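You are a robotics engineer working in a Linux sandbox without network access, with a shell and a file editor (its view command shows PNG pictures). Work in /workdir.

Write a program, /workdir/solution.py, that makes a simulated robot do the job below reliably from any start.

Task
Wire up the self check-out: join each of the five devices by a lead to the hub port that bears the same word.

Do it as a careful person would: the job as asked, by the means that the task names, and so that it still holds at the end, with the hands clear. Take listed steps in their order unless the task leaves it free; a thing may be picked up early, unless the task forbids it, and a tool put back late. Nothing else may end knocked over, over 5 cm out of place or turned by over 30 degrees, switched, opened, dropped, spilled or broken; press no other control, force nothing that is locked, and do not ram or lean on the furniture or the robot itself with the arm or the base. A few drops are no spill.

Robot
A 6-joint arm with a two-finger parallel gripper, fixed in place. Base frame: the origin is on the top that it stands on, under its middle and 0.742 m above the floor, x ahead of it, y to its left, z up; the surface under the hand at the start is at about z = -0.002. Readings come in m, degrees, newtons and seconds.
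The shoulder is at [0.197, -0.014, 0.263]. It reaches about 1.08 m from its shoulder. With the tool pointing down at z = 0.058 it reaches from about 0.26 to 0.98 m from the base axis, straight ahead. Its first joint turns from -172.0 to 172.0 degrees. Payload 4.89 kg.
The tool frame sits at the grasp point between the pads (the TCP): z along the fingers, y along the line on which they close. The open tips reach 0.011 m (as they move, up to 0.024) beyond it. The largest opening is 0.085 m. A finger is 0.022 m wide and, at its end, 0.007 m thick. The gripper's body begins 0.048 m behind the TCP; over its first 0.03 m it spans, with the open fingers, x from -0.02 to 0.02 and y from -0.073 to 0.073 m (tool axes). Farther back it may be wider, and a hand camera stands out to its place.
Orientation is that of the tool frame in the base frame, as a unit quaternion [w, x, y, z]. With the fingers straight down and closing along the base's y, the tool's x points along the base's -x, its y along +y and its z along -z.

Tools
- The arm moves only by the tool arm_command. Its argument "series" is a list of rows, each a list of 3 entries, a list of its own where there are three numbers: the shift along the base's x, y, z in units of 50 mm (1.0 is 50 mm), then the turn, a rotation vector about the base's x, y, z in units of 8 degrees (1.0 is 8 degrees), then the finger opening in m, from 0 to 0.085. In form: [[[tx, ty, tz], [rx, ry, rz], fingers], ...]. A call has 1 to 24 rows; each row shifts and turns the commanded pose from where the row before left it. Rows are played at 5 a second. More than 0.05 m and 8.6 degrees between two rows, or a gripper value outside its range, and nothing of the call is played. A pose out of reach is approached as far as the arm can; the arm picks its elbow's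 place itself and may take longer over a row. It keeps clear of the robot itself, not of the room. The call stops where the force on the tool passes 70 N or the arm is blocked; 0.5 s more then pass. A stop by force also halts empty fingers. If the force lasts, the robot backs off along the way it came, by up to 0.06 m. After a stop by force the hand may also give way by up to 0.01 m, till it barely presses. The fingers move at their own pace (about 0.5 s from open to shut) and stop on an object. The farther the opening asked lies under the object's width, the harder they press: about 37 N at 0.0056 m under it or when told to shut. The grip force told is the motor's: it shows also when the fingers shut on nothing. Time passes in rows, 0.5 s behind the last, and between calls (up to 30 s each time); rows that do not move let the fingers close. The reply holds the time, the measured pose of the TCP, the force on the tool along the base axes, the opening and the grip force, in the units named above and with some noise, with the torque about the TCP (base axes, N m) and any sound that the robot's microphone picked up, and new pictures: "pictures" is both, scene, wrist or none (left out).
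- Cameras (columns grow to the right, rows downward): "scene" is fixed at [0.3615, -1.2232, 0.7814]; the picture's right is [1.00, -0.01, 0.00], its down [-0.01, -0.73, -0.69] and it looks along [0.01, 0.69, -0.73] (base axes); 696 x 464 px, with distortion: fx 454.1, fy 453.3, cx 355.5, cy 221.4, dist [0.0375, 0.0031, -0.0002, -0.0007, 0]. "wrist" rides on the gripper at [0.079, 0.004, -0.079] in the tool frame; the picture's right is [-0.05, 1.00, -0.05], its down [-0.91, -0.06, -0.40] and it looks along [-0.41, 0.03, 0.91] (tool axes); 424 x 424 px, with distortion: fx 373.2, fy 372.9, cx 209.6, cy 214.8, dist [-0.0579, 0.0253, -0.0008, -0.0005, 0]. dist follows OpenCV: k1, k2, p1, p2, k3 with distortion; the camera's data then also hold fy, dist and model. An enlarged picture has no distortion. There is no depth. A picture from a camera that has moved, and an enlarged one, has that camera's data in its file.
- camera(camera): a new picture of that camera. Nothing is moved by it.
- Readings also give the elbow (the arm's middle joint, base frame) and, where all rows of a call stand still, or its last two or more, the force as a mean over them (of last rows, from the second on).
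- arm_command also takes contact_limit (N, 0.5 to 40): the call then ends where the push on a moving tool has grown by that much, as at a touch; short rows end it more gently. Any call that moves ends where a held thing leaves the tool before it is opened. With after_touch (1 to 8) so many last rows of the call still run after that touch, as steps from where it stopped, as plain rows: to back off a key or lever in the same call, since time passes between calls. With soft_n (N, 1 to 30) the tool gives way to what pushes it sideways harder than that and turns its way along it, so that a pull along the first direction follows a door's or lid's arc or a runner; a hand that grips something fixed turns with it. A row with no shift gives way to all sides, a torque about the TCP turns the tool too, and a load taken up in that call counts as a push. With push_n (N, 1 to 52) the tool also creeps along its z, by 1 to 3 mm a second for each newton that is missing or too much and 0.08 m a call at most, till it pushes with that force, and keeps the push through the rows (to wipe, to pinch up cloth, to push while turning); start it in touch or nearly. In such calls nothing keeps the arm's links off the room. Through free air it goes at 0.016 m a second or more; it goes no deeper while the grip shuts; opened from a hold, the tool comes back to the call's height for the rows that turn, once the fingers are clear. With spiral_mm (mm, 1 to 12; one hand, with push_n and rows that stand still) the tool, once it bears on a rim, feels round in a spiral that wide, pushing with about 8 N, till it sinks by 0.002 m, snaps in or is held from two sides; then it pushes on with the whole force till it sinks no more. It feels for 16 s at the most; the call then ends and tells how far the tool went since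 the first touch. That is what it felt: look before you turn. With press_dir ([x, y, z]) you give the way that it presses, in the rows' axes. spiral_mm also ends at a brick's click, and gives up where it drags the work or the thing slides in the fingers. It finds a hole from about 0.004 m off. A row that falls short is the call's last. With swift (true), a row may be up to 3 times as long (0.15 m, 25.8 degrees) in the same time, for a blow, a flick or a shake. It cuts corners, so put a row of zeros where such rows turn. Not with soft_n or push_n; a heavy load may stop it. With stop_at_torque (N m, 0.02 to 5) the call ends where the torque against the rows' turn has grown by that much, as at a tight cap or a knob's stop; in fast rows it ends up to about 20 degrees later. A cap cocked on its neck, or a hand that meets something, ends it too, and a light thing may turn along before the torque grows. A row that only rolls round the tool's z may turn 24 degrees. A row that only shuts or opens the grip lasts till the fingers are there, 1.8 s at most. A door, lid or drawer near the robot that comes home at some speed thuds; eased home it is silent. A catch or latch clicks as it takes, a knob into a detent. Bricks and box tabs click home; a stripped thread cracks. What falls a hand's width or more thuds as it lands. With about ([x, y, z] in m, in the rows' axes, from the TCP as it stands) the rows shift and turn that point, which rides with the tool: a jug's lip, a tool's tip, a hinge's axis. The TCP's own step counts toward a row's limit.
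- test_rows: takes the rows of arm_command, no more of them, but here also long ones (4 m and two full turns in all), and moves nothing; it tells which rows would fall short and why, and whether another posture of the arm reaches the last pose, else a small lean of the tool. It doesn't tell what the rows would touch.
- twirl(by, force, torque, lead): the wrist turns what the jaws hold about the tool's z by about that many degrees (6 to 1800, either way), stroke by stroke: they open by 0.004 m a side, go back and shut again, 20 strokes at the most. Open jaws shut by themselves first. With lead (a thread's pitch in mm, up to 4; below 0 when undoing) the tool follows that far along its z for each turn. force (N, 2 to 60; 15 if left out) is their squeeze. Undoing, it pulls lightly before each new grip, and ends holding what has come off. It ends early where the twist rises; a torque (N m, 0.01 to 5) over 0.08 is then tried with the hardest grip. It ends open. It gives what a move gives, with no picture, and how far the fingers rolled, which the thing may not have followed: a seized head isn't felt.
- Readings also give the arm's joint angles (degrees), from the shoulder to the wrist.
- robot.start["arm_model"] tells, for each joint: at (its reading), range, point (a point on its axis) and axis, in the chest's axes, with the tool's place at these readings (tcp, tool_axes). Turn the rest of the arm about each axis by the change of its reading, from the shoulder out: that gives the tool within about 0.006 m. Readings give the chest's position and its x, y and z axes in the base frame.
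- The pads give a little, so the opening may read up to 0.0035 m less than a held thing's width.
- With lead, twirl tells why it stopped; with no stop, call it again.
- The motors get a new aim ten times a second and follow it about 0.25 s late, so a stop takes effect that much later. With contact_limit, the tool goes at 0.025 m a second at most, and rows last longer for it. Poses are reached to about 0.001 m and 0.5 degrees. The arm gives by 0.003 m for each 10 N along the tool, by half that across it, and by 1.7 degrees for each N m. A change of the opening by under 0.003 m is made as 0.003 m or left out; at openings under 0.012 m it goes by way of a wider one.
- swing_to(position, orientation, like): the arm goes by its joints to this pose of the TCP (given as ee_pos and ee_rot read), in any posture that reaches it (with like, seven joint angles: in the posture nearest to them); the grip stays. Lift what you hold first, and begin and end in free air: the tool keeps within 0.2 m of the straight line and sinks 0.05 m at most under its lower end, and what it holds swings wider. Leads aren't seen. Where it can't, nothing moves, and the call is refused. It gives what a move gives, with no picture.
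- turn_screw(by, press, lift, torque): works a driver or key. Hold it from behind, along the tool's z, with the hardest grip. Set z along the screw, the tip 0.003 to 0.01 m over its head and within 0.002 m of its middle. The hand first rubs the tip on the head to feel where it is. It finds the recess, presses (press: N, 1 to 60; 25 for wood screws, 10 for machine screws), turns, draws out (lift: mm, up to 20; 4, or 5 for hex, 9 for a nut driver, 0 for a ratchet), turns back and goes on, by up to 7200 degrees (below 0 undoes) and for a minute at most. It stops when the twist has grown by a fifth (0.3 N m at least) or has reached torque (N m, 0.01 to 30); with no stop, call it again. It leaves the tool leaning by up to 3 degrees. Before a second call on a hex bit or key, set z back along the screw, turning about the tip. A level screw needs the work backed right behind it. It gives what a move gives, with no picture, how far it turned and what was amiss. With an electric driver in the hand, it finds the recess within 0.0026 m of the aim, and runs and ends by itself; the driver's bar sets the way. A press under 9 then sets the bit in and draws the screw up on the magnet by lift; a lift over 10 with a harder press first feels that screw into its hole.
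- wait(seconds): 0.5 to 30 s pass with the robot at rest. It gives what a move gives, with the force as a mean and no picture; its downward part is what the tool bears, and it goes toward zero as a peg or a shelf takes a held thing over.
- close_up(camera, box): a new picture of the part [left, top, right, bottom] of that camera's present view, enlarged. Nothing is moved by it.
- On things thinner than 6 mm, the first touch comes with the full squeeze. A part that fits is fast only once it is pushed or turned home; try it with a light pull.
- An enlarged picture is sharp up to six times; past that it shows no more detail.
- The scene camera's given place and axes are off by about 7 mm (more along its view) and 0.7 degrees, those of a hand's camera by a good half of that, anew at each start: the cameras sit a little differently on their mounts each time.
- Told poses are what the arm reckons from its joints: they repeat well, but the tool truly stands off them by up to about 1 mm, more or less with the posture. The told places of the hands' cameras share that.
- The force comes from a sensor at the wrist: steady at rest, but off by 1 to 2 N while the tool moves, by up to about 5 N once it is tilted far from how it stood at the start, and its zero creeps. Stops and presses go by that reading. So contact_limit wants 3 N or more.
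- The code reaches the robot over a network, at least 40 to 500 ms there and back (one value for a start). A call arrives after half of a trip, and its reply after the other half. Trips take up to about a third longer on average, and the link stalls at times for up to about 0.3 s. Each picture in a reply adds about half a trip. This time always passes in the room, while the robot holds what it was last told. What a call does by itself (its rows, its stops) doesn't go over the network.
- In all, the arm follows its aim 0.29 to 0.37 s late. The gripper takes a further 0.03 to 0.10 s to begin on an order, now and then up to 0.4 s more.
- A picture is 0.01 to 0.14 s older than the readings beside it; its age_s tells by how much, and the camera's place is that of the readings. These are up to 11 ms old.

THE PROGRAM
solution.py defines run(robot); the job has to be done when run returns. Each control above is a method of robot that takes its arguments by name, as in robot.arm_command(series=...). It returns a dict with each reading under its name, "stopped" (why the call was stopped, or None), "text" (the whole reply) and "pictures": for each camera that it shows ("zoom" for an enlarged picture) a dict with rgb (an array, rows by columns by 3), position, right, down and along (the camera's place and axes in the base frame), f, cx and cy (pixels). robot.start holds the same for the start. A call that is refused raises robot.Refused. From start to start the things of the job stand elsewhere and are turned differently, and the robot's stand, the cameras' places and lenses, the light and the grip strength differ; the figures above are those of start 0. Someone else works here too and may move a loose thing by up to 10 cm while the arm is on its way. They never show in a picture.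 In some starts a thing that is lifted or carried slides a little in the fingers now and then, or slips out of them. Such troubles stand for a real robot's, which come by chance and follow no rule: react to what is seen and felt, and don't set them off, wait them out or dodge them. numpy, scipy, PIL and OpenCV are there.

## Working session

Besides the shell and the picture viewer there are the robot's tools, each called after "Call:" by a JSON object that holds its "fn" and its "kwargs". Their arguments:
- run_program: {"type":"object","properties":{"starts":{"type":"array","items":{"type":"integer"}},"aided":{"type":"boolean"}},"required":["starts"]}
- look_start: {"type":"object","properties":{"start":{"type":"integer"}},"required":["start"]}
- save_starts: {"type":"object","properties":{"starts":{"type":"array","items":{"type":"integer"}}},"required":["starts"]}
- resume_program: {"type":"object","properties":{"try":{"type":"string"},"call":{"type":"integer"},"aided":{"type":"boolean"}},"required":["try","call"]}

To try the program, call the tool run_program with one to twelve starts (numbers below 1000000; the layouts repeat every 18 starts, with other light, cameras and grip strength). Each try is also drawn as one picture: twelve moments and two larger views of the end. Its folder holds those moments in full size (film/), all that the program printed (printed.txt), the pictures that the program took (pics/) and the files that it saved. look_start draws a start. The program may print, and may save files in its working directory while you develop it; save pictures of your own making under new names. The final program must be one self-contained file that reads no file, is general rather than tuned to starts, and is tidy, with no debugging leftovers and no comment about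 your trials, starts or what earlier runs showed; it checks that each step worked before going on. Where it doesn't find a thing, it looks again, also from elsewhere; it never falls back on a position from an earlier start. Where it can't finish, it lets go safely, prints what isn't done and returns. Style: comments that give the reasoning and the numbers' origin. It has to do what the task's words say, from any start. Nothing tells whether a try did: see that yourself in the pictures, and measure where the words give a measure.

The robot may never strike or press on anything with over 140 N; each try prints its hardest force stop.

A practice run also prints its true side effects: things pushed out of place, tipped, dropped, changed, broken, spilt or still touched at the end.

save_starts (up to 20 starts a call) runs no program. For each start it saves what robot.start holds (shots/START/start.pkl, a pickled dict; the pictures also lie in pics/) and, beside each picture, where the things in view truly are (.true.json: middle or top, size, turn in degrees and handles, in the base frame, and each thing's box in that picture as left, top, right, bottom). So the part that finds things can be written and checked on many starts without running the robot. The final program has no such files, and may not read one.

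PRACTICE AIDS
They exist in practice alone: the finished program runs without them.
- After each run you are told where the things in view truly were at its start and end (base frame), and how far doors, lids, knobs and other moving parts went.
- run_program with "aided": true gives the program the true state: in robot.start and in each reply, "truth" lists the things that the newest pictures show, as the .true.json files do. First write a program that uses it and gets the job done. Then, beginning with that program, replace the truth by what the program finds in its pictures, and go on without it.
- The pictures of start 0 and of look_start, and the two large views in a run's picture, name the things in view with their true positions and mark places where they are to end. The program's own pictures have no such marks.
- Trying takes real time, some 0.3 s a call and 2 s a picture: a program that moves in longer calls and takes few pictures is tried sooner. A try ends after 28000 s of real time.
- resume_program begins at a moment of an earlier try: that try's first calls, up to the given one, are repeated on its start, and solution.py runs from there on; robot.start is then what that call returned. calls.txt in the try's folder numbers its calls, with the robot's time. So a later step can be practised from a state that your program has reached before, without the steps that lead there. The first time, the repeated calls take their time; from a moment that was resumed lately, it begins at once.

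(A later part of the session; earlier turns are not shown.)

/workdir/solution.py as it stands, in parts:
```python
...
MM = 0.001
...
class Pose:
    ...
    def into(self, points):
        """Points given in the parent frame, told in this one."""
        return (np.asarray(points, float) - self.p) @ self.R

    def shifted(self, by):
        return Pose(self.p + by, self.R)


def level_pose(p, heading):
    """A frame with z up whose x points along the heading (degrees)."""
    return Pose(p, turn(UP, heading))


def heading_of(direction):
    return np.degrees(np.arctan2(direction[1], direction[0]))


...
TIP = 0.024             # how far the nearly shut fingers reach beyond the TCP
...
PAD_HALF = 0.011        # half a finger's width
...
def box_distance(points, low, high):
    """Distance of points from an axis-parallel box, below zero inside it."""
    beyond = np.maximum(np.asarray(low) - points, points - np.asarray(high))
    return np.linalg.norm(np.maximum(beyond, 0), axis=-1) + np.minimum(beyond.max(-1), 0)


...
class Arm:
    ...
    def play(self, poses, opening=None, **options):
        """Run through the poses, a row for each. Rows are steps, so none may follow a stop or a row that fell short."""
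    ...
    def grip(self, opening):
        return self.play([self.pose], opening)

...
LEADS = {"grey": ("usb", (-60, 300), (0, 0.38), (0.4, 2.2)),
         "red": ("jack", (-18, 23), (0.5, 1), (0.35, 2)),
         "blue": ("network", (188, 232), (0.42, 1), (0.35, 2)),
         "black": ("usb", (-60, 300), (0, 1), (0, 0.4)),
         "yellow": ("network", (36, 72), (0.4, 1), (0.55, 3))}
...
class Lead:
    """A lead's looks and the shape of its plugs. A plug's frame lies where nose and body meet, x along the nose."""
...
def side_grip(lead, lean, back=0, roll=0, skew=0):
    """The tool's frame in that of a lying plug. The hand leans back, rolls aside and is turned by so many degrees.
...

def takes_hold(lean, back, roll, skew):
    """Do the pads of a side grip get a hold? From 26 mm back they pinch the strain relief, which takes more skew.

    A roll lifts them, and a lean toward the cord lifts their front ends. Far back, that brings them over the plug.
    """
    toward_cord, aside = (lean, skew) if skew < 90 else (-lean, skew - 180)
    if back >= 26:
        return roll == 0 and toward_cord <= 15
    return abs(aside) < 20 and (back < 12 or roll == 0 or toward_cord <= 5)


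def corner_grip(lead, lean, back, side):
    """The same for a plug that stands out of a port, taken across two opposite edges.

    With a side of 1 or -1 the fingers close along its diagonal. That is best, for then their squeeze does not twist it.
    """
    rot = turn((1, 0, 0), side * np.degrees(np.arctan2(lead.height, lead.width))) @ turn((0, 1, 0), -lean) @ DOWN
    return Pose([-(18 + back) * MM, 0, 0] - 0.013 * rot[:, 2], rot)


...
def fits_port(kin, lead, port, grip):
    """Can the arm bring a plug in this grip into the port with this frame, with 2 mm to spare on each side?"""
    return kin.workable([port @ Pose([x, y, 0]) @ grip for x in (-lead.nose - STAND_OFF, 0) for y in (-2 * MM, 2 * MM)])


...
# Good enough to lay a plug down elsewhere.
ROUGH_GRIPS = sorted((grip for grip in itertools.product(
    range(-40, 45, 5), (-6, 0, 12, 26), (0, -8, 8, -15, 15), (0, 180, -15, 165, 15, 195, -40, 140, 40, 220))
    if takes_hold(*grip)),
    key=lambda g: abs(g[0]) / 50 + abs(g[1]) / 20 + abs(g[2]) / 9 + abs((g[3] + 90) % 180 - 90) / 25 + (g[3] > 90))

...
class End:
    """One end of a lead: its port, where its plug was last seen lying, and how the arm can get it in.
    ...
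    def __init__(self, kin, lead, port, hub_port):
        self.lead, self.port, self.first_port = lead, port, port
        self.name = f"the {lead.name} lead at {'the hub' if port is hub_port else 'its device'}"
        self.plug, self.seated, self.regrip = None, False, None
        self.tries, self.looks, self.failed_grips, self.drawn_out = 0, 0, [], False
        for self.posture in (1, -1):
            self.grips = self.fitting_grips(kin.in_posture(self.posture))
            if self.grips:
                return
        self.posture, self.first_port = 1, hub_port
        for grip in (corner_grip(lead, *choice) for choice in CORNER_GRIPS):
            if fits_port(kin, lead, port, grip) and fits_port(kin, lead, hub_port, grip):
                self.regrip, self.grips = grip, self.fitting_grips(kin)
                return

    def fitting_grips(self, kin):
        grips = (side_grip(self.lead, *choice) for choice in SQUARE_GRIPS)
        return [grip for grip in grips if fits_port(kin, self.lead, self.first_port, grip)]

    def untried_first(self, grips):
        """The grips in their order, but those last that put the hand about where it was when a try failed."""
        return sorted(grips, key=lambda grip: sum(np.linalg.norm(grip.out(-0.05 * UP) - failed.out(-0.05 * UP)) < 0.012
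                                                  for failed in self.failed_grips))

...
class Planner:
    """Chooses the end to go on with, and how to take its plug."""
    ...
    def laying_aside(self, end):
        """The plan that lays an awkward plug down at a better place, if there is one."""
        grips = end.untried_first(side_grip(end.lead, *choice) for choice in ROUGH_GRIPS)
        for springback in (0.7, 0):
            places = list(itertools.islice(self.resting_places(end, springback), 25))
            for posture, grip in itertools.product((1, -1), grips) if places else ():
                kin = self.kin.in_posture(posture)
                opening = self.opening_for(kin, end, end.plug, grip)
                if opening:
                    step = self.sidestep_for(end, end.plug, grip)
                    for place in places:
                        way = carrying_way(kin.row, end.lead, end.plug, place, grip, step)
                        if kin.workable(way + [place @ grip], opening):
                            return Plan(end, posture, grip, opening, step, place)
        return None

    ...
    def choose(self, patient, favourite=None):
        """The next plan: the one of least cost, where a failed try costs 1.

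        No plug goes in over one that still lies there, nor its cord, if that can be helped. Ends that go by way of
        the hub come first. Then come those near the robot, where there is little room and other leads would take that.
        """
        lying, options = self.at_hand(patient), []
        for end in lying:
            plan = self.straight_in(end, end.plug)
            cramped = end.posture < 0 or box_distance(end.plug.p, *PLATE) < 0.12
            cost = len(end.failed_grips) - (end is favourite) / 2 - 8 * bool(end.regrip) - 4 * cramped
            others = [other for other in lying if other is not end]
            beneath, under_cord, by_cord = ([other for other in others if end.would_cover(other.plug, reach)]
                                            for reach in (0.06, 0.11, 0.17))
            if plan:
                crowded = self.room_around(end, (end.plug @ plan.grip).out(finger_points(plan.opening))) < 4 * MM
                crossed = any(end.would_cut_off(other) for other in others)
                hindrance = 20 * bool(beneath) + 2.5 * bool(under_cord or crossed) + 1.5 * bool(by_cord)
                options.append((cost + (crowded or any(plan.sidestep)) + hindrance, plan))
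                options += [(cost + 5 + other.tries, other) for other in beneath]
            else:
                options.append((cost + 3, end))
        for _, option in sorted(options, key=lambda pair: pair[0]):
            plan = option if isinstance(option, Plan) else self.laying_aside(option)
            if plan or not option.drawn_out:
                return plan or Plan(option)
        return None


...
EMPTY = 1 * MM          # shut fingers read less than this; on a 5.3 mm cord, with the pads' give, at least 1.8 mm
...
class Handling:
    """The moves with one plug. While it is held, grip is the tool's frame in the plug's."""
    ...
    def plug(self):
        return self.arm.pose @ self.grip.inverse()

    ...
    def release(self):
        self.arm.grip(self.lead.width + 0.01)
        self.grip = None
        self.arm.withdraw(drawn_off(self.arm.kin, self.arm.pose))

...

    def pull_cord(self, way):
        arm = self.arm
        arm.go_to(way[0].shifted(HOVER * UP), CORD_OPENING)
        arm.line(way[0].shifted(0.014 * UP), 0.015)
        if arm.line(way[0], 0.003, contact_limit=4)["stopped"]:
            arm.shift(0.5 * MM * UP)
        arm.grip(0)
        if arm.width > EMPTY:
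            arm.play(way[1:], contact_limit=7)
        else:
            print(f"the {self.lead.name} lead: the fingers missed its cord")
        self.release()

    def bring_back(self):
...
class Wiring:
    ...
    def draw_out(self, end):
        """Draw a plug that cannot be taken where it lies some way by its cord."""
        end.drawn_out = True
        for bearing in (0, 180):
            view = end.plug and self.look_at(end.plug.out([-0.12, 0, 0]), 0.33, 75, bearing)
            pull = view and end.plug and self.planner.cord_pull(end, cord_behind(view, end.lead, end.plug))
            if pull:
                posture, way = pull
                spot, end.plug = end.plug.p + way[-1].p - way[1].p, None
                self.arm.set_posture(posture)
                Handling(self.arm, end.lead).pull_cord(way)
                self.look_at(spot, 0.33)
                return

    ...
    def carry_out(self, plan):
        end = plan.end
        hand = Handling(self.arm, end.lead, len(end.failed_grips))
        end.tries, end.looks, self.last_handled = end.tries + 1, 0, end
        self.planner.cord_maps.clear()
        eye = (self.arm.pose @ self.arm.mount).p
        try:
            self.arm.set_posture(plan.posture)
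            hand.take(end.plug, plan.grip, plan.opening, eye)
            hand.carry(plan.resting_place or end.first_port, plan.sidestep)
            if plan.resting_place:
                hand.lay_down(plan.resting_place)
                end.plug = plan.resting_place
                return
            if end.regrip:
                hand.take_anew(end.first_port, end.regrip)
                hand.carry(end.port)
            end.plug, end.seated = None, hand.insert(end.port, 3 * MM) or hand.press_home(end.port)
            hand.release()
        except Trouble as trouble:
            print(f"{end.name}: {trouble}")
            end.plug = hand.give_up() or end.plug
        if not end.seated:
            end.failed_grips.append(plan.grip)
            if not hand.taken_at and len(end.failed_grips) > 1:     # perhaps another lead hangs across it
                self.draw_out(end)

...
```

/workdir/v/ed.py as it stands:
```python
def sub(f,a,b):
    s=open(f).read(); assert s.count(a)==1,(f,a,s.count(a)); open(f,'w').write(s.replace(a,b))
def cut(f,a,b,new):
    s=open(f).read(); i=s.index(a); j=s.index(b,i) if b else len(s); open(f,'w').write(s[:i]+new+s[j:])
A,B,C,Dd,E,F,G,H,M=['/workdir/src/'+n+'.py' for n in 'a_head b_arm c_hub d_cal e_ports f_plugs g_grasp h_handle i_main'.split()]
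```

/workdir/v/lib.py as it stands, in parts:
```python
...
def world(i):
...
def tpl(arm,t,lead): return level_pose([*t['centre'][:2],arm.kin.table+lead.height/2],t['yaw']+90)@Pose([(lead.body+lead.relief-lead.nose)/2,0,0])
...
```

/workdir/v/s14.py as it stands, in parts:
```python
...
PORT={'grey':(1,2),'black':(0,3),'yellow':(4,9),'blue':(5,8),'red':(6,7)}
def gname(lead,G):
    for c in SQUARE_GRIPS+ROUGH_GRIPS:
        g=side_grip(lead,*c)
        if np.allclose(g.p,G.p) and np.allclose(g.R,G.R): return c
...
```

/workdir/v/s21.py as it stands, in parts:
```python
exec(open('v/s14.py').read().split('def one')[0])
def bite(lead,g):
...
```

View /workdir/v/a.png

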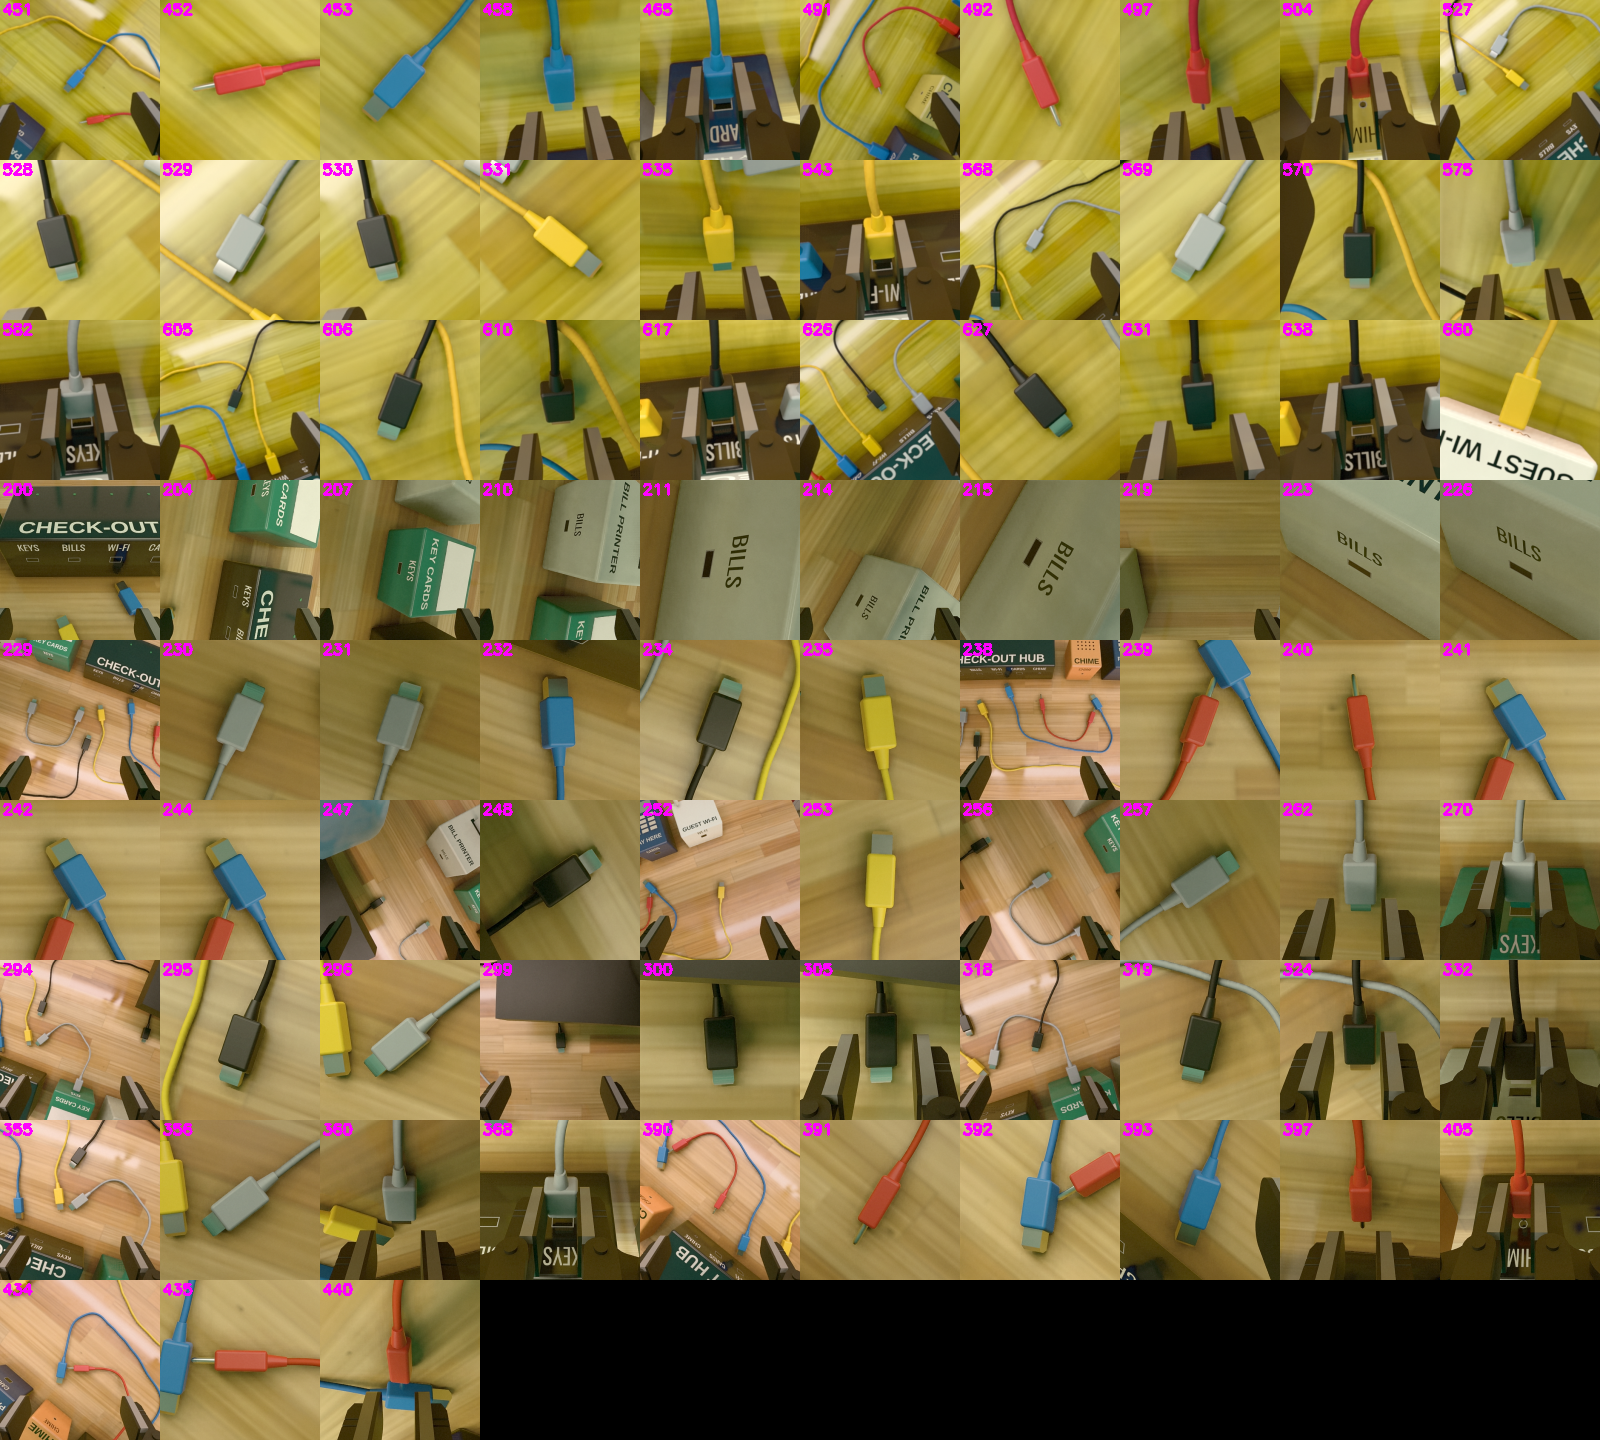

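```bash
cd /workdir && export OMP_NUM_THREADS=1 && cat src/*.py | diff -q - /tmp/solution_056.py && python3 - <<'E'
exec(open('v/ed.py').read())
sub(G,'''    if back >= 26:
        return roll == 0 and toward_cord <= 15
    return abs(aside) < 20 and (back < 12 or roll == 0 or toward_cord <= 5)
''','''    if back >= 12 and toward_cord > (5 if roll else 15):
        return False
    return roll == 0 if back >= 26 else abs(aside) < 20
''')
sub(G,'''        self.tries, self.looks, self.failed_grips, self.drawn_out = 0, 0, [], False
''','''        self.tries = self.looks = self.setbacks = 0     # setbacks: failed tries since the plug was last laid out anew
        self.failed_grips, self.drawn_out = [], False
''')
sub(G,"where a failed try costs 1.","where a setback costs 1.")
sub(G,"cost = len(end.failed_grips) - (end is favourite)","cost = end.setbacks - (end is favourite)")
sub(G,"2.5 * bool(under_cord or crossed) + 1.5 * bool(by_cord)","max(3.5 * crossed, 2.5 * bool(under_cord) + 1.5 * bool(by_cord))")
sub(M,'''                end.plug = plan.resting_place
''','''                end.plug, end.setbacks = plan.resting_place, 0
''')
sub(M,'''            end.failed_grips.append(plan.grip)
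''','''            end.setbacks += 1
            end.failed_grips.append(plan.grip)
''')
sub(M,'''                Handling(self.arm, end.lead).pull_cord(way)
''','''                if Handling(self.arm, end.lead).pull_cord(way):
                    end.setbacks = 0
''')
sub(H,'''    def pull_cord(self, way):
        arm = self.arm
''','''    def pull_cord(self, way):
        """Pinch a cord at the first of the poses and draw it through the others. Gives whether it was caught."""
        arm = self.arm
''')
sub(H,'''        if arm.width > EMPTY:
            arm.play(way[1:], contact_limit=7)
        else:
            print(f"the {self.lead.name} lead: the fingers missed its cord")
        self.release()
''','''        caught = arm.width > EMPTY
        if caught:
            arm.play(way[1:], contact_limit=7)
        else:
            print(f"the {self.lead.name} lead: the fingers missed its cord")
        self.release()
        return caught
''')
E
cat src/*.py > solution.py; awk 'length>120' solution.py; cp /tmp/s14_new.txt /tmp/s14_old.txt; python3 v/s14.py > /tmp/s14_new.txt; diff <(sed 's/ t .*//' /tmp/s14_old.txt) <(sed 's/ t .*//' /tmp/s14_new.txt)
cat > v/l10.py <<'E'
# planner for the black hub plug of layout 10, shifted about
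exec(open('v/s14.py').read().split('def one')[0])
def one(a):
    rng=np.random.default_rng(a)
    L,arm,ports,sc,T=world(10); row=arm.kin.row; kin=arm.kin; ends=[]
    for n in LEADS:
        lead=Lead(n,sc); P=sorted([tpl(arm,t,lead) for t in T if t['name'].startswith(n)],key=lambda P:-row.into(P.p)[1])
        hub=[ports[k][1] for k in PORT[n] if 2<=k<=6][0]
        for p,k in zip(P,PORT[n]):
            e=End(kin,lead,ports[k][1],hub); e.plug=p; e.k=k; ends.append(e)
            if k not in (1,2,3): e.plug=None; e.seated=True
    pl=Planner(kin,ends); e=[e for e in ends if e.k==3][0]
    e.plug=(e.plug@level_pose([0,0,0],rng.uniform(-20,5))).shifted(row.R@[rng.uniform(-0.012,0.001),rng.uniform(-0.005,0.025),0])
    out='%s %d: '%((e.port.into(e.plug.p)[:2]*1000).round(),heading_of(row.R.T@e.plug.R[:,0]))
    for _ in range(6):
        plan=pl.choose(True,e)
        if not plan: break
        if not plan.grip: out+='%dDRAW'%plan.end.k; break
        e=plan.end; out+='%d%s'%(e.k,str(gname(e.lead,plan.grip)).replace(' ',''))
        if plan.resting_place: e.plug=plan.resting_place; out+='->%s%d '%((e.port.into(e.plug.p)[:2]*1000).round(),heading_of(row.R.T@e.plug.R[:,0]))
        else: e.plug=None; e.seated=True; out+=' '
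    return out
with Pool(2) as p:
    for o in p.map(one,range(14)): print(o)
E
python3 v/l10.py
```

```text
[-17.  38.] 61: 3(30,0,-8,-15)->[-40.  -2.]25 3(25,0) 2(25,0) 1(25,0) 
[-8. 41.] 58: 3DRAW
[-17.  61.] 52: 3(45,6) 2(25,0) 1(25,0) 
[-17.  61.] 47: 3(40,0) 2(25,0) 1(25,0) 
[-14.  66.] 69: 3(40,0,-15,-15)->[-40.  86.]25 3(25,0) 2(25,0) 1(25,0) 
[-10.  52.] 65: 3DRAW
[-16.  48.] 59: 3(40,0,0,-15)->[-40.   8.]25 3(25,0) 2(25,0) 1(25,0) 
[-9. 60.] 61: 3DRAW
[-8. 46.] 53: 3DRAW
[-17.  55.] 67: 3(30,0,-15,-15)->[-40.  15.]25 3(25,0) 2(25,0) 1(25,0) 
[-18.  62.] 69: 3(30,0,-15,-15)->[-40.  82.]25 3(25,0) 2(25,0) 1(25,0) 
[-14.  55.] 48: 3(45,0) 2(25,0) 1(25,0) 
[-8. 43.] 51: 3(40,0,-15,-15)->[-40.   3.]25 3(25,0) 2(25,0) 1(25,0) 
[-9. 61.] 67: 3DRAW
```

```bash
cd /workdir && export OMP_NUM_THREADS=1 && python3 - <<'E'
exec(open('v/ed.py').read())
cut(G,'def takes_hold(','def corner_grip','''def holds_body(lead, grip):
    """Does a pad cover 45 square mm of the plug's side, about a sixth? A plug held by a mere corner slips out."""
    pad = [(x, 0, TIP - z) for x in np.arange(0.5 * MM - PAD_HALF, PAD_HALF, MM) for z in np.arange(0.5, 16) * MM]
    return np.sum(box_distance(grip.out(pad), lead.middle - lead.half, lead.middle + lead.half) < 0) >= 45


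def takes_hold(lead, lean, back, roll, skew):
    """Do the pads of a side grip get a hold? From 26 mm back they pinch the strain relief, which takes more skew.

    But it is thin: a roll, or much lean toward the cord, lifts the pads' front ends over it.
    """
    toward_cord, aside = (lean, skew) if skew < 90 else (-lean, skew - 180)
    if back >= 26:
        return roll == 0 and toward_cord <= 15
    return abs(aside) < 20 and holds_body(lead, side_grip(lead, lean, back, roll, skew))


''')
sub(G,'''ROUGH_GRIPS = sorted((grip for grip in itertools.product(
    range(-40, 45, 5), (-6, 0, 12, 26), (0, -8, 8, -15, 15), (0, 180, -15, 165, 15, 195, -40, 140, 40, 220))
    if takes_hold(*grip)),
''','''ROUGH_GRIPS = sorted(itertools.product(
    range(-40, 45, 5), (-6, 0, 12, 26), (0, -8, 8, -15, 15), (0, 180, -15, 165, 15, 195, -40, 140, 40, 220)),
''')
sub(G,'''        grips = end.untried_first(side_grip(end.lead, *choice) for choice in ROUGH_GRIPS)
''','''        grips = end.untried_first(side_grip(end.lead, *grip) for grip in ROUGH_GRIPS if takes_hold(end.lead, *grip))
''')
sub(G,'''        return [grip for grip in grips if fits_port(kin, self.lead, self.first_port, grip)]
''','''        grips = [grip for grip in grips if fits_port(kin, self.lead, self.first_port, grip)]
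        return [grip for grip in grips if holds_body(self.lead, grip)] or grips
''')
E
cat src/*.py > solution.py; awk 'length>120' solution.py; cp /tmp/s14_new.txt /tmp/s14_old.txt; python3 v/s14.py > /tmp/s14_new.txt; diff <(sed 's/ t .*//' /tmp/s14_old.txt) <(sed 's/ t .*//' /tmp/s14_new.txt); sed 's/.* t //' /tmp/s14_new.txt | tr '\n' ' '; echo; python3 v/l10.py
```

```text
6.2/7.0 3.4/4.2 1.6/2.5 5.6/6.3 1.9/4.5 3.1/14.0 0.1/0.8 3.0/7.3 4.5/9.4 2.0/2.9 5.0/5.9 1.9/7.7 4.2/7.1 2.0/4.4 2.3/3.1 3.6/7.3 0.1/0.7 2.1/2.8 
[-17.  38.] 61: 3(30,0,-8,-15)->[-40.  -2.]0 3(25,0) 2(25,0) 1(25,0) 
[-8. 41.] 58: 3DRAW
[-17.  61.] 52: 3(45,6) 2(25,0) 1(25,0) 
[-17.  61.] 47: 3(40,0) 2(25,0) 1(25,0) 
[-14.  66.] 69: 3DRAW
[-10.  52.] 65: 3DRAW
[-16.  48.] 59: 3(40,0,0,-15)->[-40.   8.]25 3(25,0) 2(25,0) 1(25,0) 
[-9. 60.] 61: 3DRAW
[-8. 46.] 53: 3DRAW
[-17.  55.] 67: 3DRAW
[-18.  62.] 69: 3DRAW
[-14.  55.] 48: 3(45,0) 2(25,0) 1(25,0) 
[-8. 43.] 51: 3DRAW
[-9. 61.] 67: 3DRAW
```

Call:
{"fn": "run_program", "kwargs": {"starts": [80002,85006,86014,87004,88012,89002]}}

```text
start 80002: the program ran to its end; ended at 828 s after 613 calls; force stops 0; side effects: none; picture: runs/057_start80002/film.png
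truly, at the start (base frame, m): grey lead middle [0.769, -0.269, -0.007]; grey plug middle [0.744, -0.357, -0.004], turned -171.0 degrees; grey plug middle [0.807, -0.313, -0.004], turned 168.0 degrees; black lead middle [0.701, -0.299, -0.006]; black plug middle [0.622, -0.43, -0.004], turned -115.0 degrees; black plug middle [0.917, -0.307, -0.004], turned -145.0 degrees; yellow lead middle [0.386, -0.234, -0.007]; yellow plug middle [0.59, -0.369, -0.003], turned 159.0 degrees; yellow plug middle [0.086, -0.329, -0.003], turned 133.0 degrees; blue lead middle [0.403, -0.269, -0.007]; blue plug middle [0.482, -0.342, -0.003], turned 127.0 degrees; blue plug middle [0.272, -0.378, -0.003], turned 173.0 degrees; red lead middle [0.398, -0.291, -0.007]; red plug middle [0.447, -0.335, -0.004], turned -176.0 degrees; red plug middle [0.367, -0.368, -0.004], turned -180.0 degrees
truly, at the end (base frame, m): grey lead middle [0.7, -0.365, 0.025]; grey plug middle [0.64, -0.43, 0.03], turned 180.0 degrees; grey plug middle [0.762, -0.429, 0.03], turned -179.0 degrees; black lead middle [0.746, -0.318, 0.005]; black plug middle [0.593, -0.43, 0.03], turned -179.0 degrees; black plug middle [0.902, -0.429, 0.029], turned -180.0 degrees; yellow lead middle [0.338, -0.29, 0.002]; yellow plug middle [0.547, -0.432, 0.03], turned -180.0 degrees; yellow plug middle [0.127, -0.435, 0.03], turned -180.0 degrees; blue lead middle [0.367, -0.336, 0.007]; blue plug middle [0.5, -0.433, 0.029], turned 180.0 degrees; blue plug middle [0.244, -0.435, 0.03], turned -179.0 degrees; red lead middle [0.4, -0.375, 0.025]; red plug middle [0.453, -0.434, 0.03], turned -180.0 degrees; red plug middle [0.349, -0.433, 0.03], turned 180.0 degrees
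All five leads are plugged in at both ends.

start 85006: the program ran to its end; ended at 934 s after 633 calls; force stops 0; side effects: none; picture: runs/057_start85006/film.png
truly, at the start (base frame, m): grey lead middle [0.769, -0.269, -0.007]; grey plug middle [0.744, -0.357, -0.004], turned -171.0 degrees; grey plug middle [0.807, -0.313, -0.004], turned 168.0 degrees; black lead middle [0.701, -0.299, -0.006]; black plug middle [0.622, -0.43, -0.004], turned -115.0 degrees; black plug middle [0.917, -0.307, -0.004], turned -145.0 degrees; yellow lead middle [0.386, -0.234, -0.007]; yellow plug middle [0.59, -0.369, -0.003], turned 159.0 degrees; yellow plug middle [0.086, -0.329, -0.003], turned 133.0 degrees; blue lead middle [0.403, -0.269, -0.007]; blue plug middle [0.482, -0.342, -0.003], turned 127.0 degrees; blue plug middle [0.272, -0.378, -0.003], turned 173.0 degrees; red lead middle [0.398, -0.291, -0.007]; red plug middle [0.447, -0.335, -0.004], turned -176.0 degrees; red plug middle [0.367, -0.368, -0.004], turned -180.0 degrees
truly, at the end (base frame, m): grey lead middle [0.7, -0.366, 0.024]; grey plug middle [0.64, -0.43, 0.03], turned 180.0 degrees; grey plug middle [0.762, -0.429, 0.03], turned -180.0 degrees; black lead middle [0.746, -0.318, 0.004]; black plug middle [0.593, -0.43, 0.03], turned -179.0 degrees; black plug middle [0.902, -0.428, 0.029], turned -180.0 degrees; yellow lead middle [0.338, -0.29, 0.002]; yellow plug middle [0.547, -0.432, 0.03], turned -180.0 degrees; blue lead middle [0.367, -0.336, 0.007]; blue plug middle [0.5, -0.433, 0.03], turned -180.0 degrees; blue plug middle [0.245, -0.435, 0.03], turned -179.0 degrees; red lead middle [0.4, -0.375, 0.025]; red plug middle [0.453, -0.434, 0.03],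 turned -180.0 degrees; red plug middle [0.349, -0.433, 0.03], turned 180.0 degrees
All five leads are plugged in at both ends.

start 86014: the program ran to its end; ended at 707 s after 622 calls; force stops 0; side effects: none; picture: runs/057_start86014/film.png
truly, at the start (base frame, m): grey lead middle [0.769, -0.269, -0.007]; grey plug middle [0.744, -0.356, -0.004], turned -171.0 degrees; grey plug middle [0.807, -0.313, -0.004], turned 168.0 degrees; black lead middle [0.701, -0.298, -0.006]; black plug middle [0.622, -0.43, -0.004], turned -114.0 degrees; black plug middle [0.917, -0.307, -0.004], turned -145.0 degrees; yellow lead middle [0.386, -0.234, -0.007]; yellow plug middle [0.59, -0.369, -0.003], turned 159.0 degrees; yellow plug middle [0.086, -0.329, -0.003], turned 133.0 degrees; blue lead middle [0.403, -0.268, -0.007]; blue plug middle [0.482, -0.342, -0.003], turned 127.0 degrees; blue plug middle [0.272, -0.378, -0.003], turned 174.0 degrees; red lead middle [0.398, -0.291, -0.007]; red plug middle [0.447, -0.335, -0.004], turned -176.0 degrees; red plug middle [0.367, -0.368, -0.004], turned -180.0 degrees
truly, at the end (base frame, m): grey lead middle [0.701, -0.365, 0.024]; grey plug middle [0.641, -0.429, 0.029], turned 179.0 degrees; grey plug middle [0.762, -0.429, 0.03], turned 180.0 degrees; black lead middle [0.746, -0.318, 0.004]; black plug middle [0.594, -0.43, 0.03], turned -179.0 degrees; black plug middle [0.902, -0.428, 0.029], turned -180.0 degrees; yellow lead middle [0.34, -0.29, 0.002]; yellow plug middle [0.547, -0.432, 0.03], turned -180.0 degrees; yellow plug middle [0.127, -0.435, 0.03], turned 180.0 degrees; blue lead middle [0.367, -0.336, 0.007]; blue plug middle [0.5, -0.433, 0.03], turned -180.0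 degrees; blue plug middle [0.245, -0.435, 0.03], turned -180.0 degrees; red lead middle [0.401, -0.375, 0.026]; red plug middle [0.454, -0.432, 0.03], turned 179.0 degrees; red plug middle [0.349, -0.433, 0.03], turned -180.0 degrees
All five leads are plugged in at both ends.

start 87004: the program ran to its end; ended at 941 s after 742 calls; force stops 0; side effects: none; picture: runs/057_start87004/film.png
truly, at the start (base frame, m): grey lead middle [0.769, -0.269, -0.007]; grey plug middle [0.744, -0.356, -0.004], turned -171.0 degrees; grey plug middle [0.807, -0.313, -0.004], turned 168.0 degrees; black lead middle [0.701, -0.298, -0.006]; black plug middle [0.622, -0.43, -0.004], turned -114.0 degrees; black plug middle [0.917, -0.307, -0.004], turned -145.0 degrees; yellow lead middle [0.386, -0.234, -0.007]; yellow plug middle [0.59, -0.369, -0.003], turned 159.0 degrees; yellow plug middle [0.086, -0.329, -0.003], turned 133.0 degrees; blue lead middle [0.403, -0.268, -0.007]; blue plug middle [0.482, -0.342, -0.003], turned 127.0 degrees; blue plug middle [0.272, -0.378, -0.003], turned 174.0 degrees; red lead middle [0.398, -0.291, -0.007]; red plug middle [0.447, -0.335, -0.004], turned -176.0 degrees; red plug middle [0.367, -0.368, -0.004], turned -180.0 degrees
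truly, at the end (base frame, m): grey lead middle [0.7, -0.365, 0.024]; grey plug middle [0.64, -0.43, 0.03], turned 180.0 degrees; grey plug middle [0.762, -0.429, 0.03], turned -180.0 degrees; black lead middle [0.746, -0.318, 0.005]; black plug middle [0.594, -0.43, 0.03], turned -179.0 degrees; black plug middle [0.902, -0.428, 0.029], turned -180.0 degrees; yellow lead middle [0.34, -0.29, 0.002]; yellow plug middle [0.547, -0.432, 0.029], turned -180.0 degrees; yellow plug middle [0.127, -0.435, 0.03], turned -180.0 degrees; blue lead middle [0.367, -0.336, 0.007]; blue plug middle [0.5, -0.433, 0.03], turned -180.0 degrees; blue plug middle [0.245, -0.435, 0.03], turned -180.0 degrees; red lead middle [0.4, -0.375, 0.025]; red plug middle [0.453, -0.433, 0.03], turned -179.0 degrees; red plug middle [0.349, -0.433, 0.03], turned -180.0 degrees
All five leads are plugged in at both ends.

start 88012: the program ran to its end; ended at 889 s after 631 calls; force stops 0; side effects: none; picture: runs/057_start88012/film.png
truly, at the start (base frame, m): grey lead middle [0.769, -0.269, -0.007]; grey plug middle [0.744, -0.356, -0.004], turned -171.0 degrees; grey plug middle [0.807, -0.313, -0.004], turned 168.0 degrees; black lead middle [0.701, -0.298, -0.006]; black plug middle [0.622, -0.43, -0.004], turned -114.0 degrees; black plug middle [0.917, -0.307, -0.004], turned -145.0 degrees; yellow lead middle [0.386, -0.234, -0.007]; yellow plug middle [0.59, -0.369, -0.003], turned 159.0 degrees; yellow plug middle [0.086, -0.329, -0.003], turned 133.0 degrees; blue lead middle [0.403, -0.268, -0.007]; blue plug middle [0.482, -0.342, -0.003], turned 127.0 degrees; blue plug middle [0.272, -0.378, -0.003], turned 174.0 degrees; red lead middle [0.398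, -0.291, -0.007]; red plug middle [0.447, -0.335, -0.004], turned -176.0 degrees; red plug middle [0.367, -0.368, -0.004], turned -180.0 degrees
truly, at the end (base frame, m): grey lead middle [0.7, -0.365, 0.024]; grey plug middle [0.64, -0.43, 0.03], turned 180.0 degrees; grey plug middle [0.762, -0.429, 0.03], turned -179.0 degrees; black lead middle [0.745, -0.318, 0.005]; black plug middle [0.593, -0.43, 0.03], turned -179.0 degrees; black plug middle [0.902, -0.428, 0.029], turned -180.0 degrees; yellow lead middle [0.338, -0.29, 0.002]; yellow plug middle [0.547, -0.432, 0.03], turned -180.0 degrees; yellow plug middle [0.127, -0.435, 0.03], turned -179.0 degrees; blue lead middle [0.367, -0.336, 0.006]; blue plug middle [0.5, -0.432, 0.029], turned 180.0 degrees; blue plug middle [0.245, -0.435, 0.03], turned -179.0 degrees; red lead middle [0.4, -0.375, 0.026]; red plug middle [0.453, -0.433, 0.03], turned -179.0 degrees; red plug middle [0.349, -0.433, 0.03], turned 180.0 degrees
All five leads are plugged in at both ends.

start 89002: the program ran to its end; ended at 771 s after 671 calls; force stops 0; side effects: none; picture: runs/057_start89002/film.png
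truly, at the start (base frame, m): grey lead middle [0.769, -0.269, -0.007]; grey plug middle [0.744, -0.356, -0.004], turned -171.0 degrees; grey plug middle [0.807, -0.313, -0.004], turned 168.0 degrees; black lead middle [0.701, -0.298, -0.006]; black plug middle [0.622, -0.43, -0.004], turned -114.0 degrees; black plug middle [0.917, -0.307, -0.004], turned -145.0 degrees; yellow lead middle [0.386, -0.234, -0.007]; yellow plug middle [0.59, -0.369, -0.003], turned 159.0 degrees; yellow plug middle [0.086, -0.329, -0.003], turned 133.0 degrees; blue lead middle [0.403, -0.268, -0.007]; blue plug middle [0.482, -0.342, -0.003], turned 127.0 degrees; blue plug middle [0.272, -0.378, -0.003], turned 174.0 degrees; red lead middle [0.398, -0.291, -0.007]; red plug middle [0.447, -0.335, -0.004], turned -176.0 degrees; red plug middle [0.367, -0.368, -0.004], turned -180.0 degrees
truly, at the end (base frame, m): grey lead middle [0.7, -0.365, 0.024]; grey plug middle [0.64, -0.43, 0.03], turned -180.0 degrees; grey plug middle [0.762, -0.429, 0.03], turned -180.0 degrees; black lead middle [0.746, -0.318, 0.005]; black plug middle [0.594, -0.43, 0.03], turned -180.0 degrees; black plug middle [0.902, -0.428, 0.029], turned -179.0 degrees; yellow lead middle [0.338, -0.29, 0.002]; yellow plug middle [0.547, -0.432, 0.03], turned -180.0 degrees; yellow plug middle [0.127, -0.435, 0.029], turned -180.0 degrees; blue lead middle [0.367, -0.336, 0.007]; blue plug middle [0.5, -0.433, 0.03], turned -180.0 degrees; blue plug middle [0.245, -0.435, 0.03], turned -180.0 degrees; red lead middle [0.4, -0.375, 0.025]; red plug middle [0.453, -0.433, 0.03], turned -179.0 degrees; red plug middle [0.349, -0.433, 0.03], turned 180.0 degrees
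All five leads are plugged in at both ends.
```

```bash
cd /workdir && cp solution.py /tmp/solution_057.py && cat src/*.py | diff - solution.py && echo clean
```

```text
clean
```

Call:
{"fn": "run_program", "kwargs": {"starts": [109013,112615,119819,123421,107212,121620,116217]}}

```text
start 109013: the program ran to its end; ended at 838 s after 683 calls; force stops 0; side effects: none; picture: runs/058_start109013/film.png
truly, at the start (base frame, m): grey lead middle [0.703, -0.315, -0.001]; grey plug middle [0.669, -0.386, -0.001], turned -159.0 degrees; grey plug middle [0.779, -0.367, 0.0], turned -160.0 degrees; black lead middle [0.779, -0.335, -0.004]; black plug middle [0.595, -0.411, -0.001], turned 164.0 degrees; black plug middle [0.894, -0.46, -0.001], turned 146.0 degrees; yellow lead middle [0.298, -0.202, -0.004]; yellow plug middle [0.496, -0.369, 0.0], turned 171.0 degrees; yellow plug middle [0.087, -0.297, 0.0], turned -153.0 degrees; blue lead middle [0.32, -0.249, -0.004]; blue plug middle [0.47, -0.348, 0.0], turned -171.0 degrees; blue plug middle [0.176, -0.332, 0.0], turned -172.0 degrees; red lead middle [0.309, -0.354, -0.004]; red plug middle [0.377, -0.397, 0.0], turned -156.0 degrees; red plug middle [0.294, -0.419, 0.0], turned -147.0 degrees
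truly, at the end (base frame, m): grey lead middle [0.682, -0.4, 0.029]; grey plug middle [0.618, -0.461, 0.033], turned 177.0 degrees; grey plug middle [0.739, -0.467, 0.034], turned 178.0 degrees; black lead middle [0.725, -0.357, 0.008]; black plug middle [0.572, -0.46, 0.033], turned 177.0 degrees; black plug middle [0.879, -0.473, 0.033], turned 177.0 degrees; yellow lead middle [0.328, -0.306, 0.005]; yellow plug middle [0.524, -0.459, 0.033], turned 177.0 degrees; yellow plug middle [0.105, -0.44, 0.033], turned 178.0 degrees; blue lead middle [0.359, -0.354, 0.011]; blue plug middle [0.478, -0.457, 0.034], turned 177.0 degrees; blue plug middle [0.222, -0.447, 0.033], turned 178.0 degrees; red lead middle [0.381, -0.394, 0.029]; red plug middle [0.43, -0.455, 0.033], turned 178.0 degrees; red plug middle [0.327, -0.45, 0.034], turned 177.0 degrees
All five leads are plugged in at both ends.

start 112615: the program ran to its end; ended at 660 s after 603 calls; force stops 0; side effects: none; picture: runs/058_start112615/film.png
truly, at the start (base frame, m): grey lead middle [0.769, -0.276, -0.001]; grey plug middle [0.736, -0.358, 0.002], turned -156.0 degrees; grey plug middle [0.866, -0.304, 0.002], turned -139.0 degrees; black lead middle [0.843, -0.222, -0.001]; black plug middle [0.631, -0.34, 0.002], turned 140.0 degrees; black plug middle [1.003, -0.3, 0.002], turned 177.0 degrees; yellow lead middle [0.415, -0.153, -0.001]; yellow plug middle [0.593, -0.279, 0.003], turned 132.0 degrees; yellow plug middle [0.169, -0.285, 0.003], turned 156.0 degrees; blue lead middle [0.395, -0.233, -0.001]; blue plug middle [0.564, -0.319, 0.003], turned -144.0 degrees; blue plug middle [0.25, -0.334, 0.003], turned 170.0 degrees; red lead middle [0.432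, -0.283, -0.001]; red plug middle [0.477, -0.325, 0.002], turned -179.0 degrees; red plug middle [0.433, -0.351, 0.002], turned -137.0 degrees
truly, at the end (base frame, m): grey lead middle [0.758, -0.307, 0.033]; grey plug middle [0.705, -0.377, 0.038], turned -176.0 degrees; grey plug middle [0.82, -0.37, 0.038], turned -176.0 degrees; black lead middle [0.802, -0.26, 0.012]; black plug middle [0.655, -0.38, 0.038], turned -176.0 degrees; black plug middle [0.96, -0.361, 0.038], turned -177.0 degrees; yellow lead middle [0.38, -0.252, 0.008]; yellow plug middle [0.605, -0.385, 0.038], turned -176.0 degrees; yellow plug middle [0.186, -0.411, 0.038], turned -177.0 degrees; blue lead middle [0.427, -0.297, 0.013]; blue plug middle [0.555, -0.388, 0.038], turned -176.0 degrees; blue plug middle [0.304, -0.403, 0.038], turned -177.0 degrees; red lead middle [0.453, -0.334, 0.034]; red plug middle [0.506, -0.392, 0.038], turned -177.0 degrees; red plug middle [0.408, -0.397, 0.039], turned -177.0 degrees
All five leads are plugged in at both ends.

start 119819: the program ran to its end; ended at 740 s after 655 calls; force stops 0; side effects: none; picture: runs/058_start119819/film.png
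truly, at the start (base frame, m): grey lead middle [0.184, -0.344, -0.001]; grey plug middle [0.265, -0.38, 0.002], turned -77.0 degrees; grey plug middle [0.228, -0.266, 0.002], turned -64.0 degrees; black lead middle [0.164, -0.276, -0.001]; black plug middle [0.297, -0.403, 0.002], turned -89.0 degrees; black plug middle [0.249, -0.202, 0.002], turned -142.0 degrees; yellow lead middle [0.149, -0.647, 0.0]; yellow plug middle [0.309, -0.517, 0.003], turned -113.0 degrees; yellow plug middle [0.236, -0.886, 0.003], turned -97.0 degrees; blue lead middle [0.188, -0.653, 0.001]; blue plug middle [0.228, -0.545, 0.003], turned -51.0 degrees; blue plug middle [0.343, -0.721, 0.003], turned -69.0 degrees; red lead middle [0.295, -0.622, -0.001]; red plug middle [0.353, -0.589, 0.003], turned -99.0 degrees; red plug middle [0.36, -0.642, 0.003], turned -71.0 degrees
truly, at the end (base frame, m): grey lead middle [0.315, -0.319, 0.032]; grey plug middle [0.382, -0.377, 0.037], turned -89.0 degrees; grey plug middle [0.379, -0.259, 0.038], turned -88.0 degrees; black lead middle [0.269, -0.275, 0.011]; black plug middle [0.383, -0.426, 0.037], turned -89.0 degrees; black plug middle [0.376, -0.119, 0.036], turned -89.0 degrees; yellow lead middle [0.281, -0.659, 0.009]; yellow plug middle [0.387, -0.474, 0.037], turned -89.0 degrees; yellow plug middle [0.397, -0.894, 0.037], turned -89.0 degrees; blue lead middle [0.298, -0.638, 0.013]; blue plug middle [0.388, -0.522, 0.037], turned -88.0 degrees; blue plug middle [0.395, -0.776, 0.037], turned -89.0 degrees; red lead middle [0.331, -0.623, 0.032]; red plug middle [0.39, -0.57, 0.037], turned -88.0 degrees; red plug middle [0.392, -0.672, 0.037], turned -88.0 degrees
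All five leads are plugged in at both ends.

start 123421: the program ran to its end; ended at 837 s after 630 calls; force stops 0; side effects: none; picture: runs/058_start123421/film.png
truly, at the start (base frame, m): grey lead middle [0.667, -0.387, -0.006]; grey plug middle [0.659, -0.452, -0.003], turned -129.0 degrees; grey plug middle [0.74, -0.433, -0.003], turned -162.0 degrees; black lead middle [0.714, -0.378, -0.006]; black plug middle [0.533, -0.436, -0.003], turned -176.0 degrees; black plug middle [0.853, -0.523, -0.003], turned 167.0 degrees; yellow lead middle [0.299, -0.205, -0.006]; yellow plug middle [0.529, -0.318, -0.002], turned -163.0 degrees; yellow plug middle [0.07, -0.382, -0.002], turned 160.0 degrees; blue lead middle [0.4, -0.344, -0.005]; blue plug middle [0.466, -0.475, -0.002], turned 133.0 degrees; blue plug middle [0.245, -0.391, -0.002], turned 155.0 degrees; red lead middle [0.428, -0.411, -0.006]; red plug middle [0.375, -0.46, -0.002], turned 94.0 degrees; red plug middle [0.371, -0.402, -0.002], turned 133.0 degrees
truly, at the end (base frame, m): grey lead middle [0.656, -0.452, 0.027]; grey plug middle [0.587, -0.507, 0.033], turned 172.0 degrees; grey plug middle [0.705, -0.524, 0.033], turned 171.0 degrees; black lead middle [0.715, -0.413, 0.007]; black plug middle [0.54, -0.5, 0.032], turned 172.0 degrees; black plug middle [0.843, -0.545, 0.033], turned 171.0 degrees; yellow lead middle [0.297, -0.32, 0.004]; yellow plug middle [0.492, -0.494, 0.032], turned 172.0 degrees; yellow plug middle [0.076, -0.432, 0.033], turned 171.0 degrees; blue lead middle [0.328, -0.37, 0.009]; blue plug middle [0.444, -0.487, 0.033], turned 172.0 degrees; blue plug middle [0.193, -0.45, 0.032], turned 171.0 degrees; red lead middle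 [0.354, -0.414, 0.028]; red plug middle [0.396, -0.481, 0.033], turned 172.0 degrees; red plug middle [0.296, -0.465, 0.033], turned 172.0 degrees
All five leads are plugged in at both ends.

start 107212: the program ran to its end; ended at 900 s after 717 calls; force stops 0; side effects: none; picture: runs/058_start107212/film.png
truly, at the start (base frame, m): grey lead middle [0.744, -0.429, -0.006]; grey plug middle [0.659, -0.456, -0.003], turned 150.0 degrees; grey plug middle [0.75, -0.499, -0.003], turned 122.0 degrees; black lead middle [0.744, -0.295, -0.005]; black plug middle [0.551, -0.363, -0.003], turned 162.0 degrees; black plug middle [0.896, -0.424, -0.003], turned 174.0 degrees; yellow lead middle [0.408, -0.276, -0.006]; yellow plug middle [0.559, -0.43, -0.003], turned 158.0 degrees; yellow plug middle [0.147, -0.263, -0.003], turned 132.0 degrees; blue lead middle [0.298, -0.364, -0.006]; blue plug middle [0.434, -0.447, -0.003], turned -172.0 degrees; blue plug middle [0.223, -0.464, -0.003], turned -126.0 degrees; red lead middle [0.353, -0.353, -0.006]; red plug middle [0.402, -0.405, -0.003], turned 175.0 degrees; red plug middle [0.325, -0.414, -0.003], turned -152.0 degrees
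truly, at the end (base frame, m): grey lead middle [0.672, -0.485, 0.024]; grey plug middle [0.602, -0.537, 0.03], turned 171.0 degrees; grey plug middle [0.722, -0.559, 0.031], turned 170.0 degrees; black lead middle [0.729, -0.45, 0.007]; black plug middle [0.556, -0.53, 0.031], turned 170.0 degrees; black plug middle [0.86, -0.583, 0.03], turned 171.0 degrees; yellow lead middle [0.345, -0.355, 0.002]; yellow plug middle [0.51, -0.524, 0.031], turned 170.0 degrees; yellow plug middle [0.096, -0.452, 0.031], turned 170.0 degrees; blue lead middle [0.362, -0.399, 0.008]; blue plug middle [0.464, -0.516, 0.031], turned 170.0 degrees; blue plug middle [0.212, -0.473, 0.031], turned 170.0 degrees; red lead middle [0.376, -0.442, 0.026]; red plug middle [0.418, -0.508, 0.031], turned 170.0 degrees; red plug middle [0.315, -0.489, 0.031], turned 170.0 degrees
All five leads are plugged in at both ends.

start 121620: the program ran to its end; ended at 855 s after 653 calls; force stops 0; side effects: none; picture: runs/058_start121620/film.png
truly, at the start (base frame, m): grey lead middle [0.201, -0.317, -0.001]; grey plug middle [0.281, -0.37, 0.001], turned -90.0 degrees; grey plug middle [0.251, -0.252, 0.001], turned -83.0 degrees; black lead middle [0.083, -0.293, -0.001]; black plug middle [0.221, -0.414, 0.001], turned -87.0 degrees; black plug middle [0.179, -0.143, 0.001], turned -83.0 degrees; yellow lead middle [0.171, -0.664, -0.001]; yellow plug middle [0.306, -0.42, 0.002], turned -60.0 degrees; yellow plug middle [0.271, -0.888, 0.002], turned -110.0 degrees; blue lead middle [0.248, -0.639, -0.001]; blue plug middle [0.352, -0.487, 0.002], turned -66.0 degrees; blue plug middle [0.335, -0.715, 0.002], turned -58.0 degrees; red lead middle [0.256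, -0.632, -0.001]; red plug middle [0.325, -0.573, 0.002], turned -78.0 degrees; red plug middle [0.299, -0.702, 0.002], turned -109.0 degrees
truly, at the end (base frame, m): grey lead middle [0.298, -0.317, 0.03]; grey plug middle [0.366, -0.372, 0.036], turned -87.0 degrees; grey plug middle [0.359, -0.254, 0.036], turned -87.0 degrees; black lead middle [0.251, -0.278, 0.009]; black plug middle [0.368, -0.421, 0.036], turned -87.0 degrees; black plug middle [0.352, -0.114, 0.035], turned -87.0 degrees; yellow lead middle [0.245, -0.682, 0.007]; yellow plug middle [0.373, -0.469, 0.036], turned -87.0 degrees; yellow plug middle [0.395, -0.888, 0.036], turned -87.0 degrees; blue lead middle [0.285, -0.648, 0.013]; blue plug middle [0.376, -0.517, 0.036], turned -87.0 degrees; blue plug middle [0.39, -0.77, 0.037], turned -87.0 degrees; red lead middle [0.322, -0.619, 0.032]; red plug middle [0.379, -0.565, 0.036], turned -87.0 degrees; red plug middle [0.384, -0.666, 0.036], turned -87.0 degrees
the black lead at its device: something holds the plug back
All five leads are plugged in at both ends.

start 116217: the program ran to its end; ended at 802 s after 651 calls; force stops 0; side effects: none; picture: runs/058_start116217/film.png
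truly, at the start (base frame, m): grey lead middle [0.218, -0.328, -0.004]; grey plug middle [0.289, -0.348, -0.001], turned -55.0 degrees; grey plug middle [0.266, -0.254, -0.001], turned -72.0 degrees; black lead middle [0.146, -0.224, -0.004]; black plug middle [0.214, -0.425, -0.001], turned -113.0 degrees; yellow lead middle [0.092, -0.71, -0.004]; yellow plug middle [0.225, -0.503, 0.0], turned -89.0 degrees; yellow plug middle [0.244, -0.966, 0.0], turned -122.0 degrees; blue lead middle [0.085, -0.693, -0.004]; blue plug middle [0.176, -0.574, 0.0], turned -83.0 degrees; blue plug middle [0.186, -0.731, 0.0], turned -43.0 degrees; red lead middle [0.194, -0.649, -0.004]; red plug middle [0.252, -0.598, 0.0], turned -88.0 degrees; red plug middle [0.255, -0.696, 0.0], turned -88.0 degrees
truly, at the end (base frame, m): grey lead middle [0.225, -0.323, 0.026]; grey plug middle [0.29, -0.382, 0.034], turned -89.0 degrees; grey plug middle [0.287, -0.262, 0.033], turned -89.0 degrees; black lead middle [0.229, -0.328, 0.028]; black plug middle [0.285, -0.123, 0.034], turned -87.0 degrees; black plug middle [0.291, -0.429, 0.034], turned -90.0 degrees; yellow lead middle [0.156, -0.69, 0.006]; yellow plug middle [0.294, -0.477, 0.034], turned -89.0 degrees; yellow plug middle [0.301, -0.897, 0.034], turned -89.0 degrees; blue lead middle [0.2, -0.653, 0.011]; blue plug middle [0.295, -0.524, 0.034], turned -89.0 degrees; blue plug middle [0.3, -0.779, 0.034], turned -89.0 degrees; red lead middle [0.238, -0.624, 0.03]; red plug middle [0.296, -0.572, 0.034], turned -89.0 degrees; red plug middle [0.297, -0.675, 0.034], turned -89.0 degrees
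All five leads are plugged in at both ends.
```

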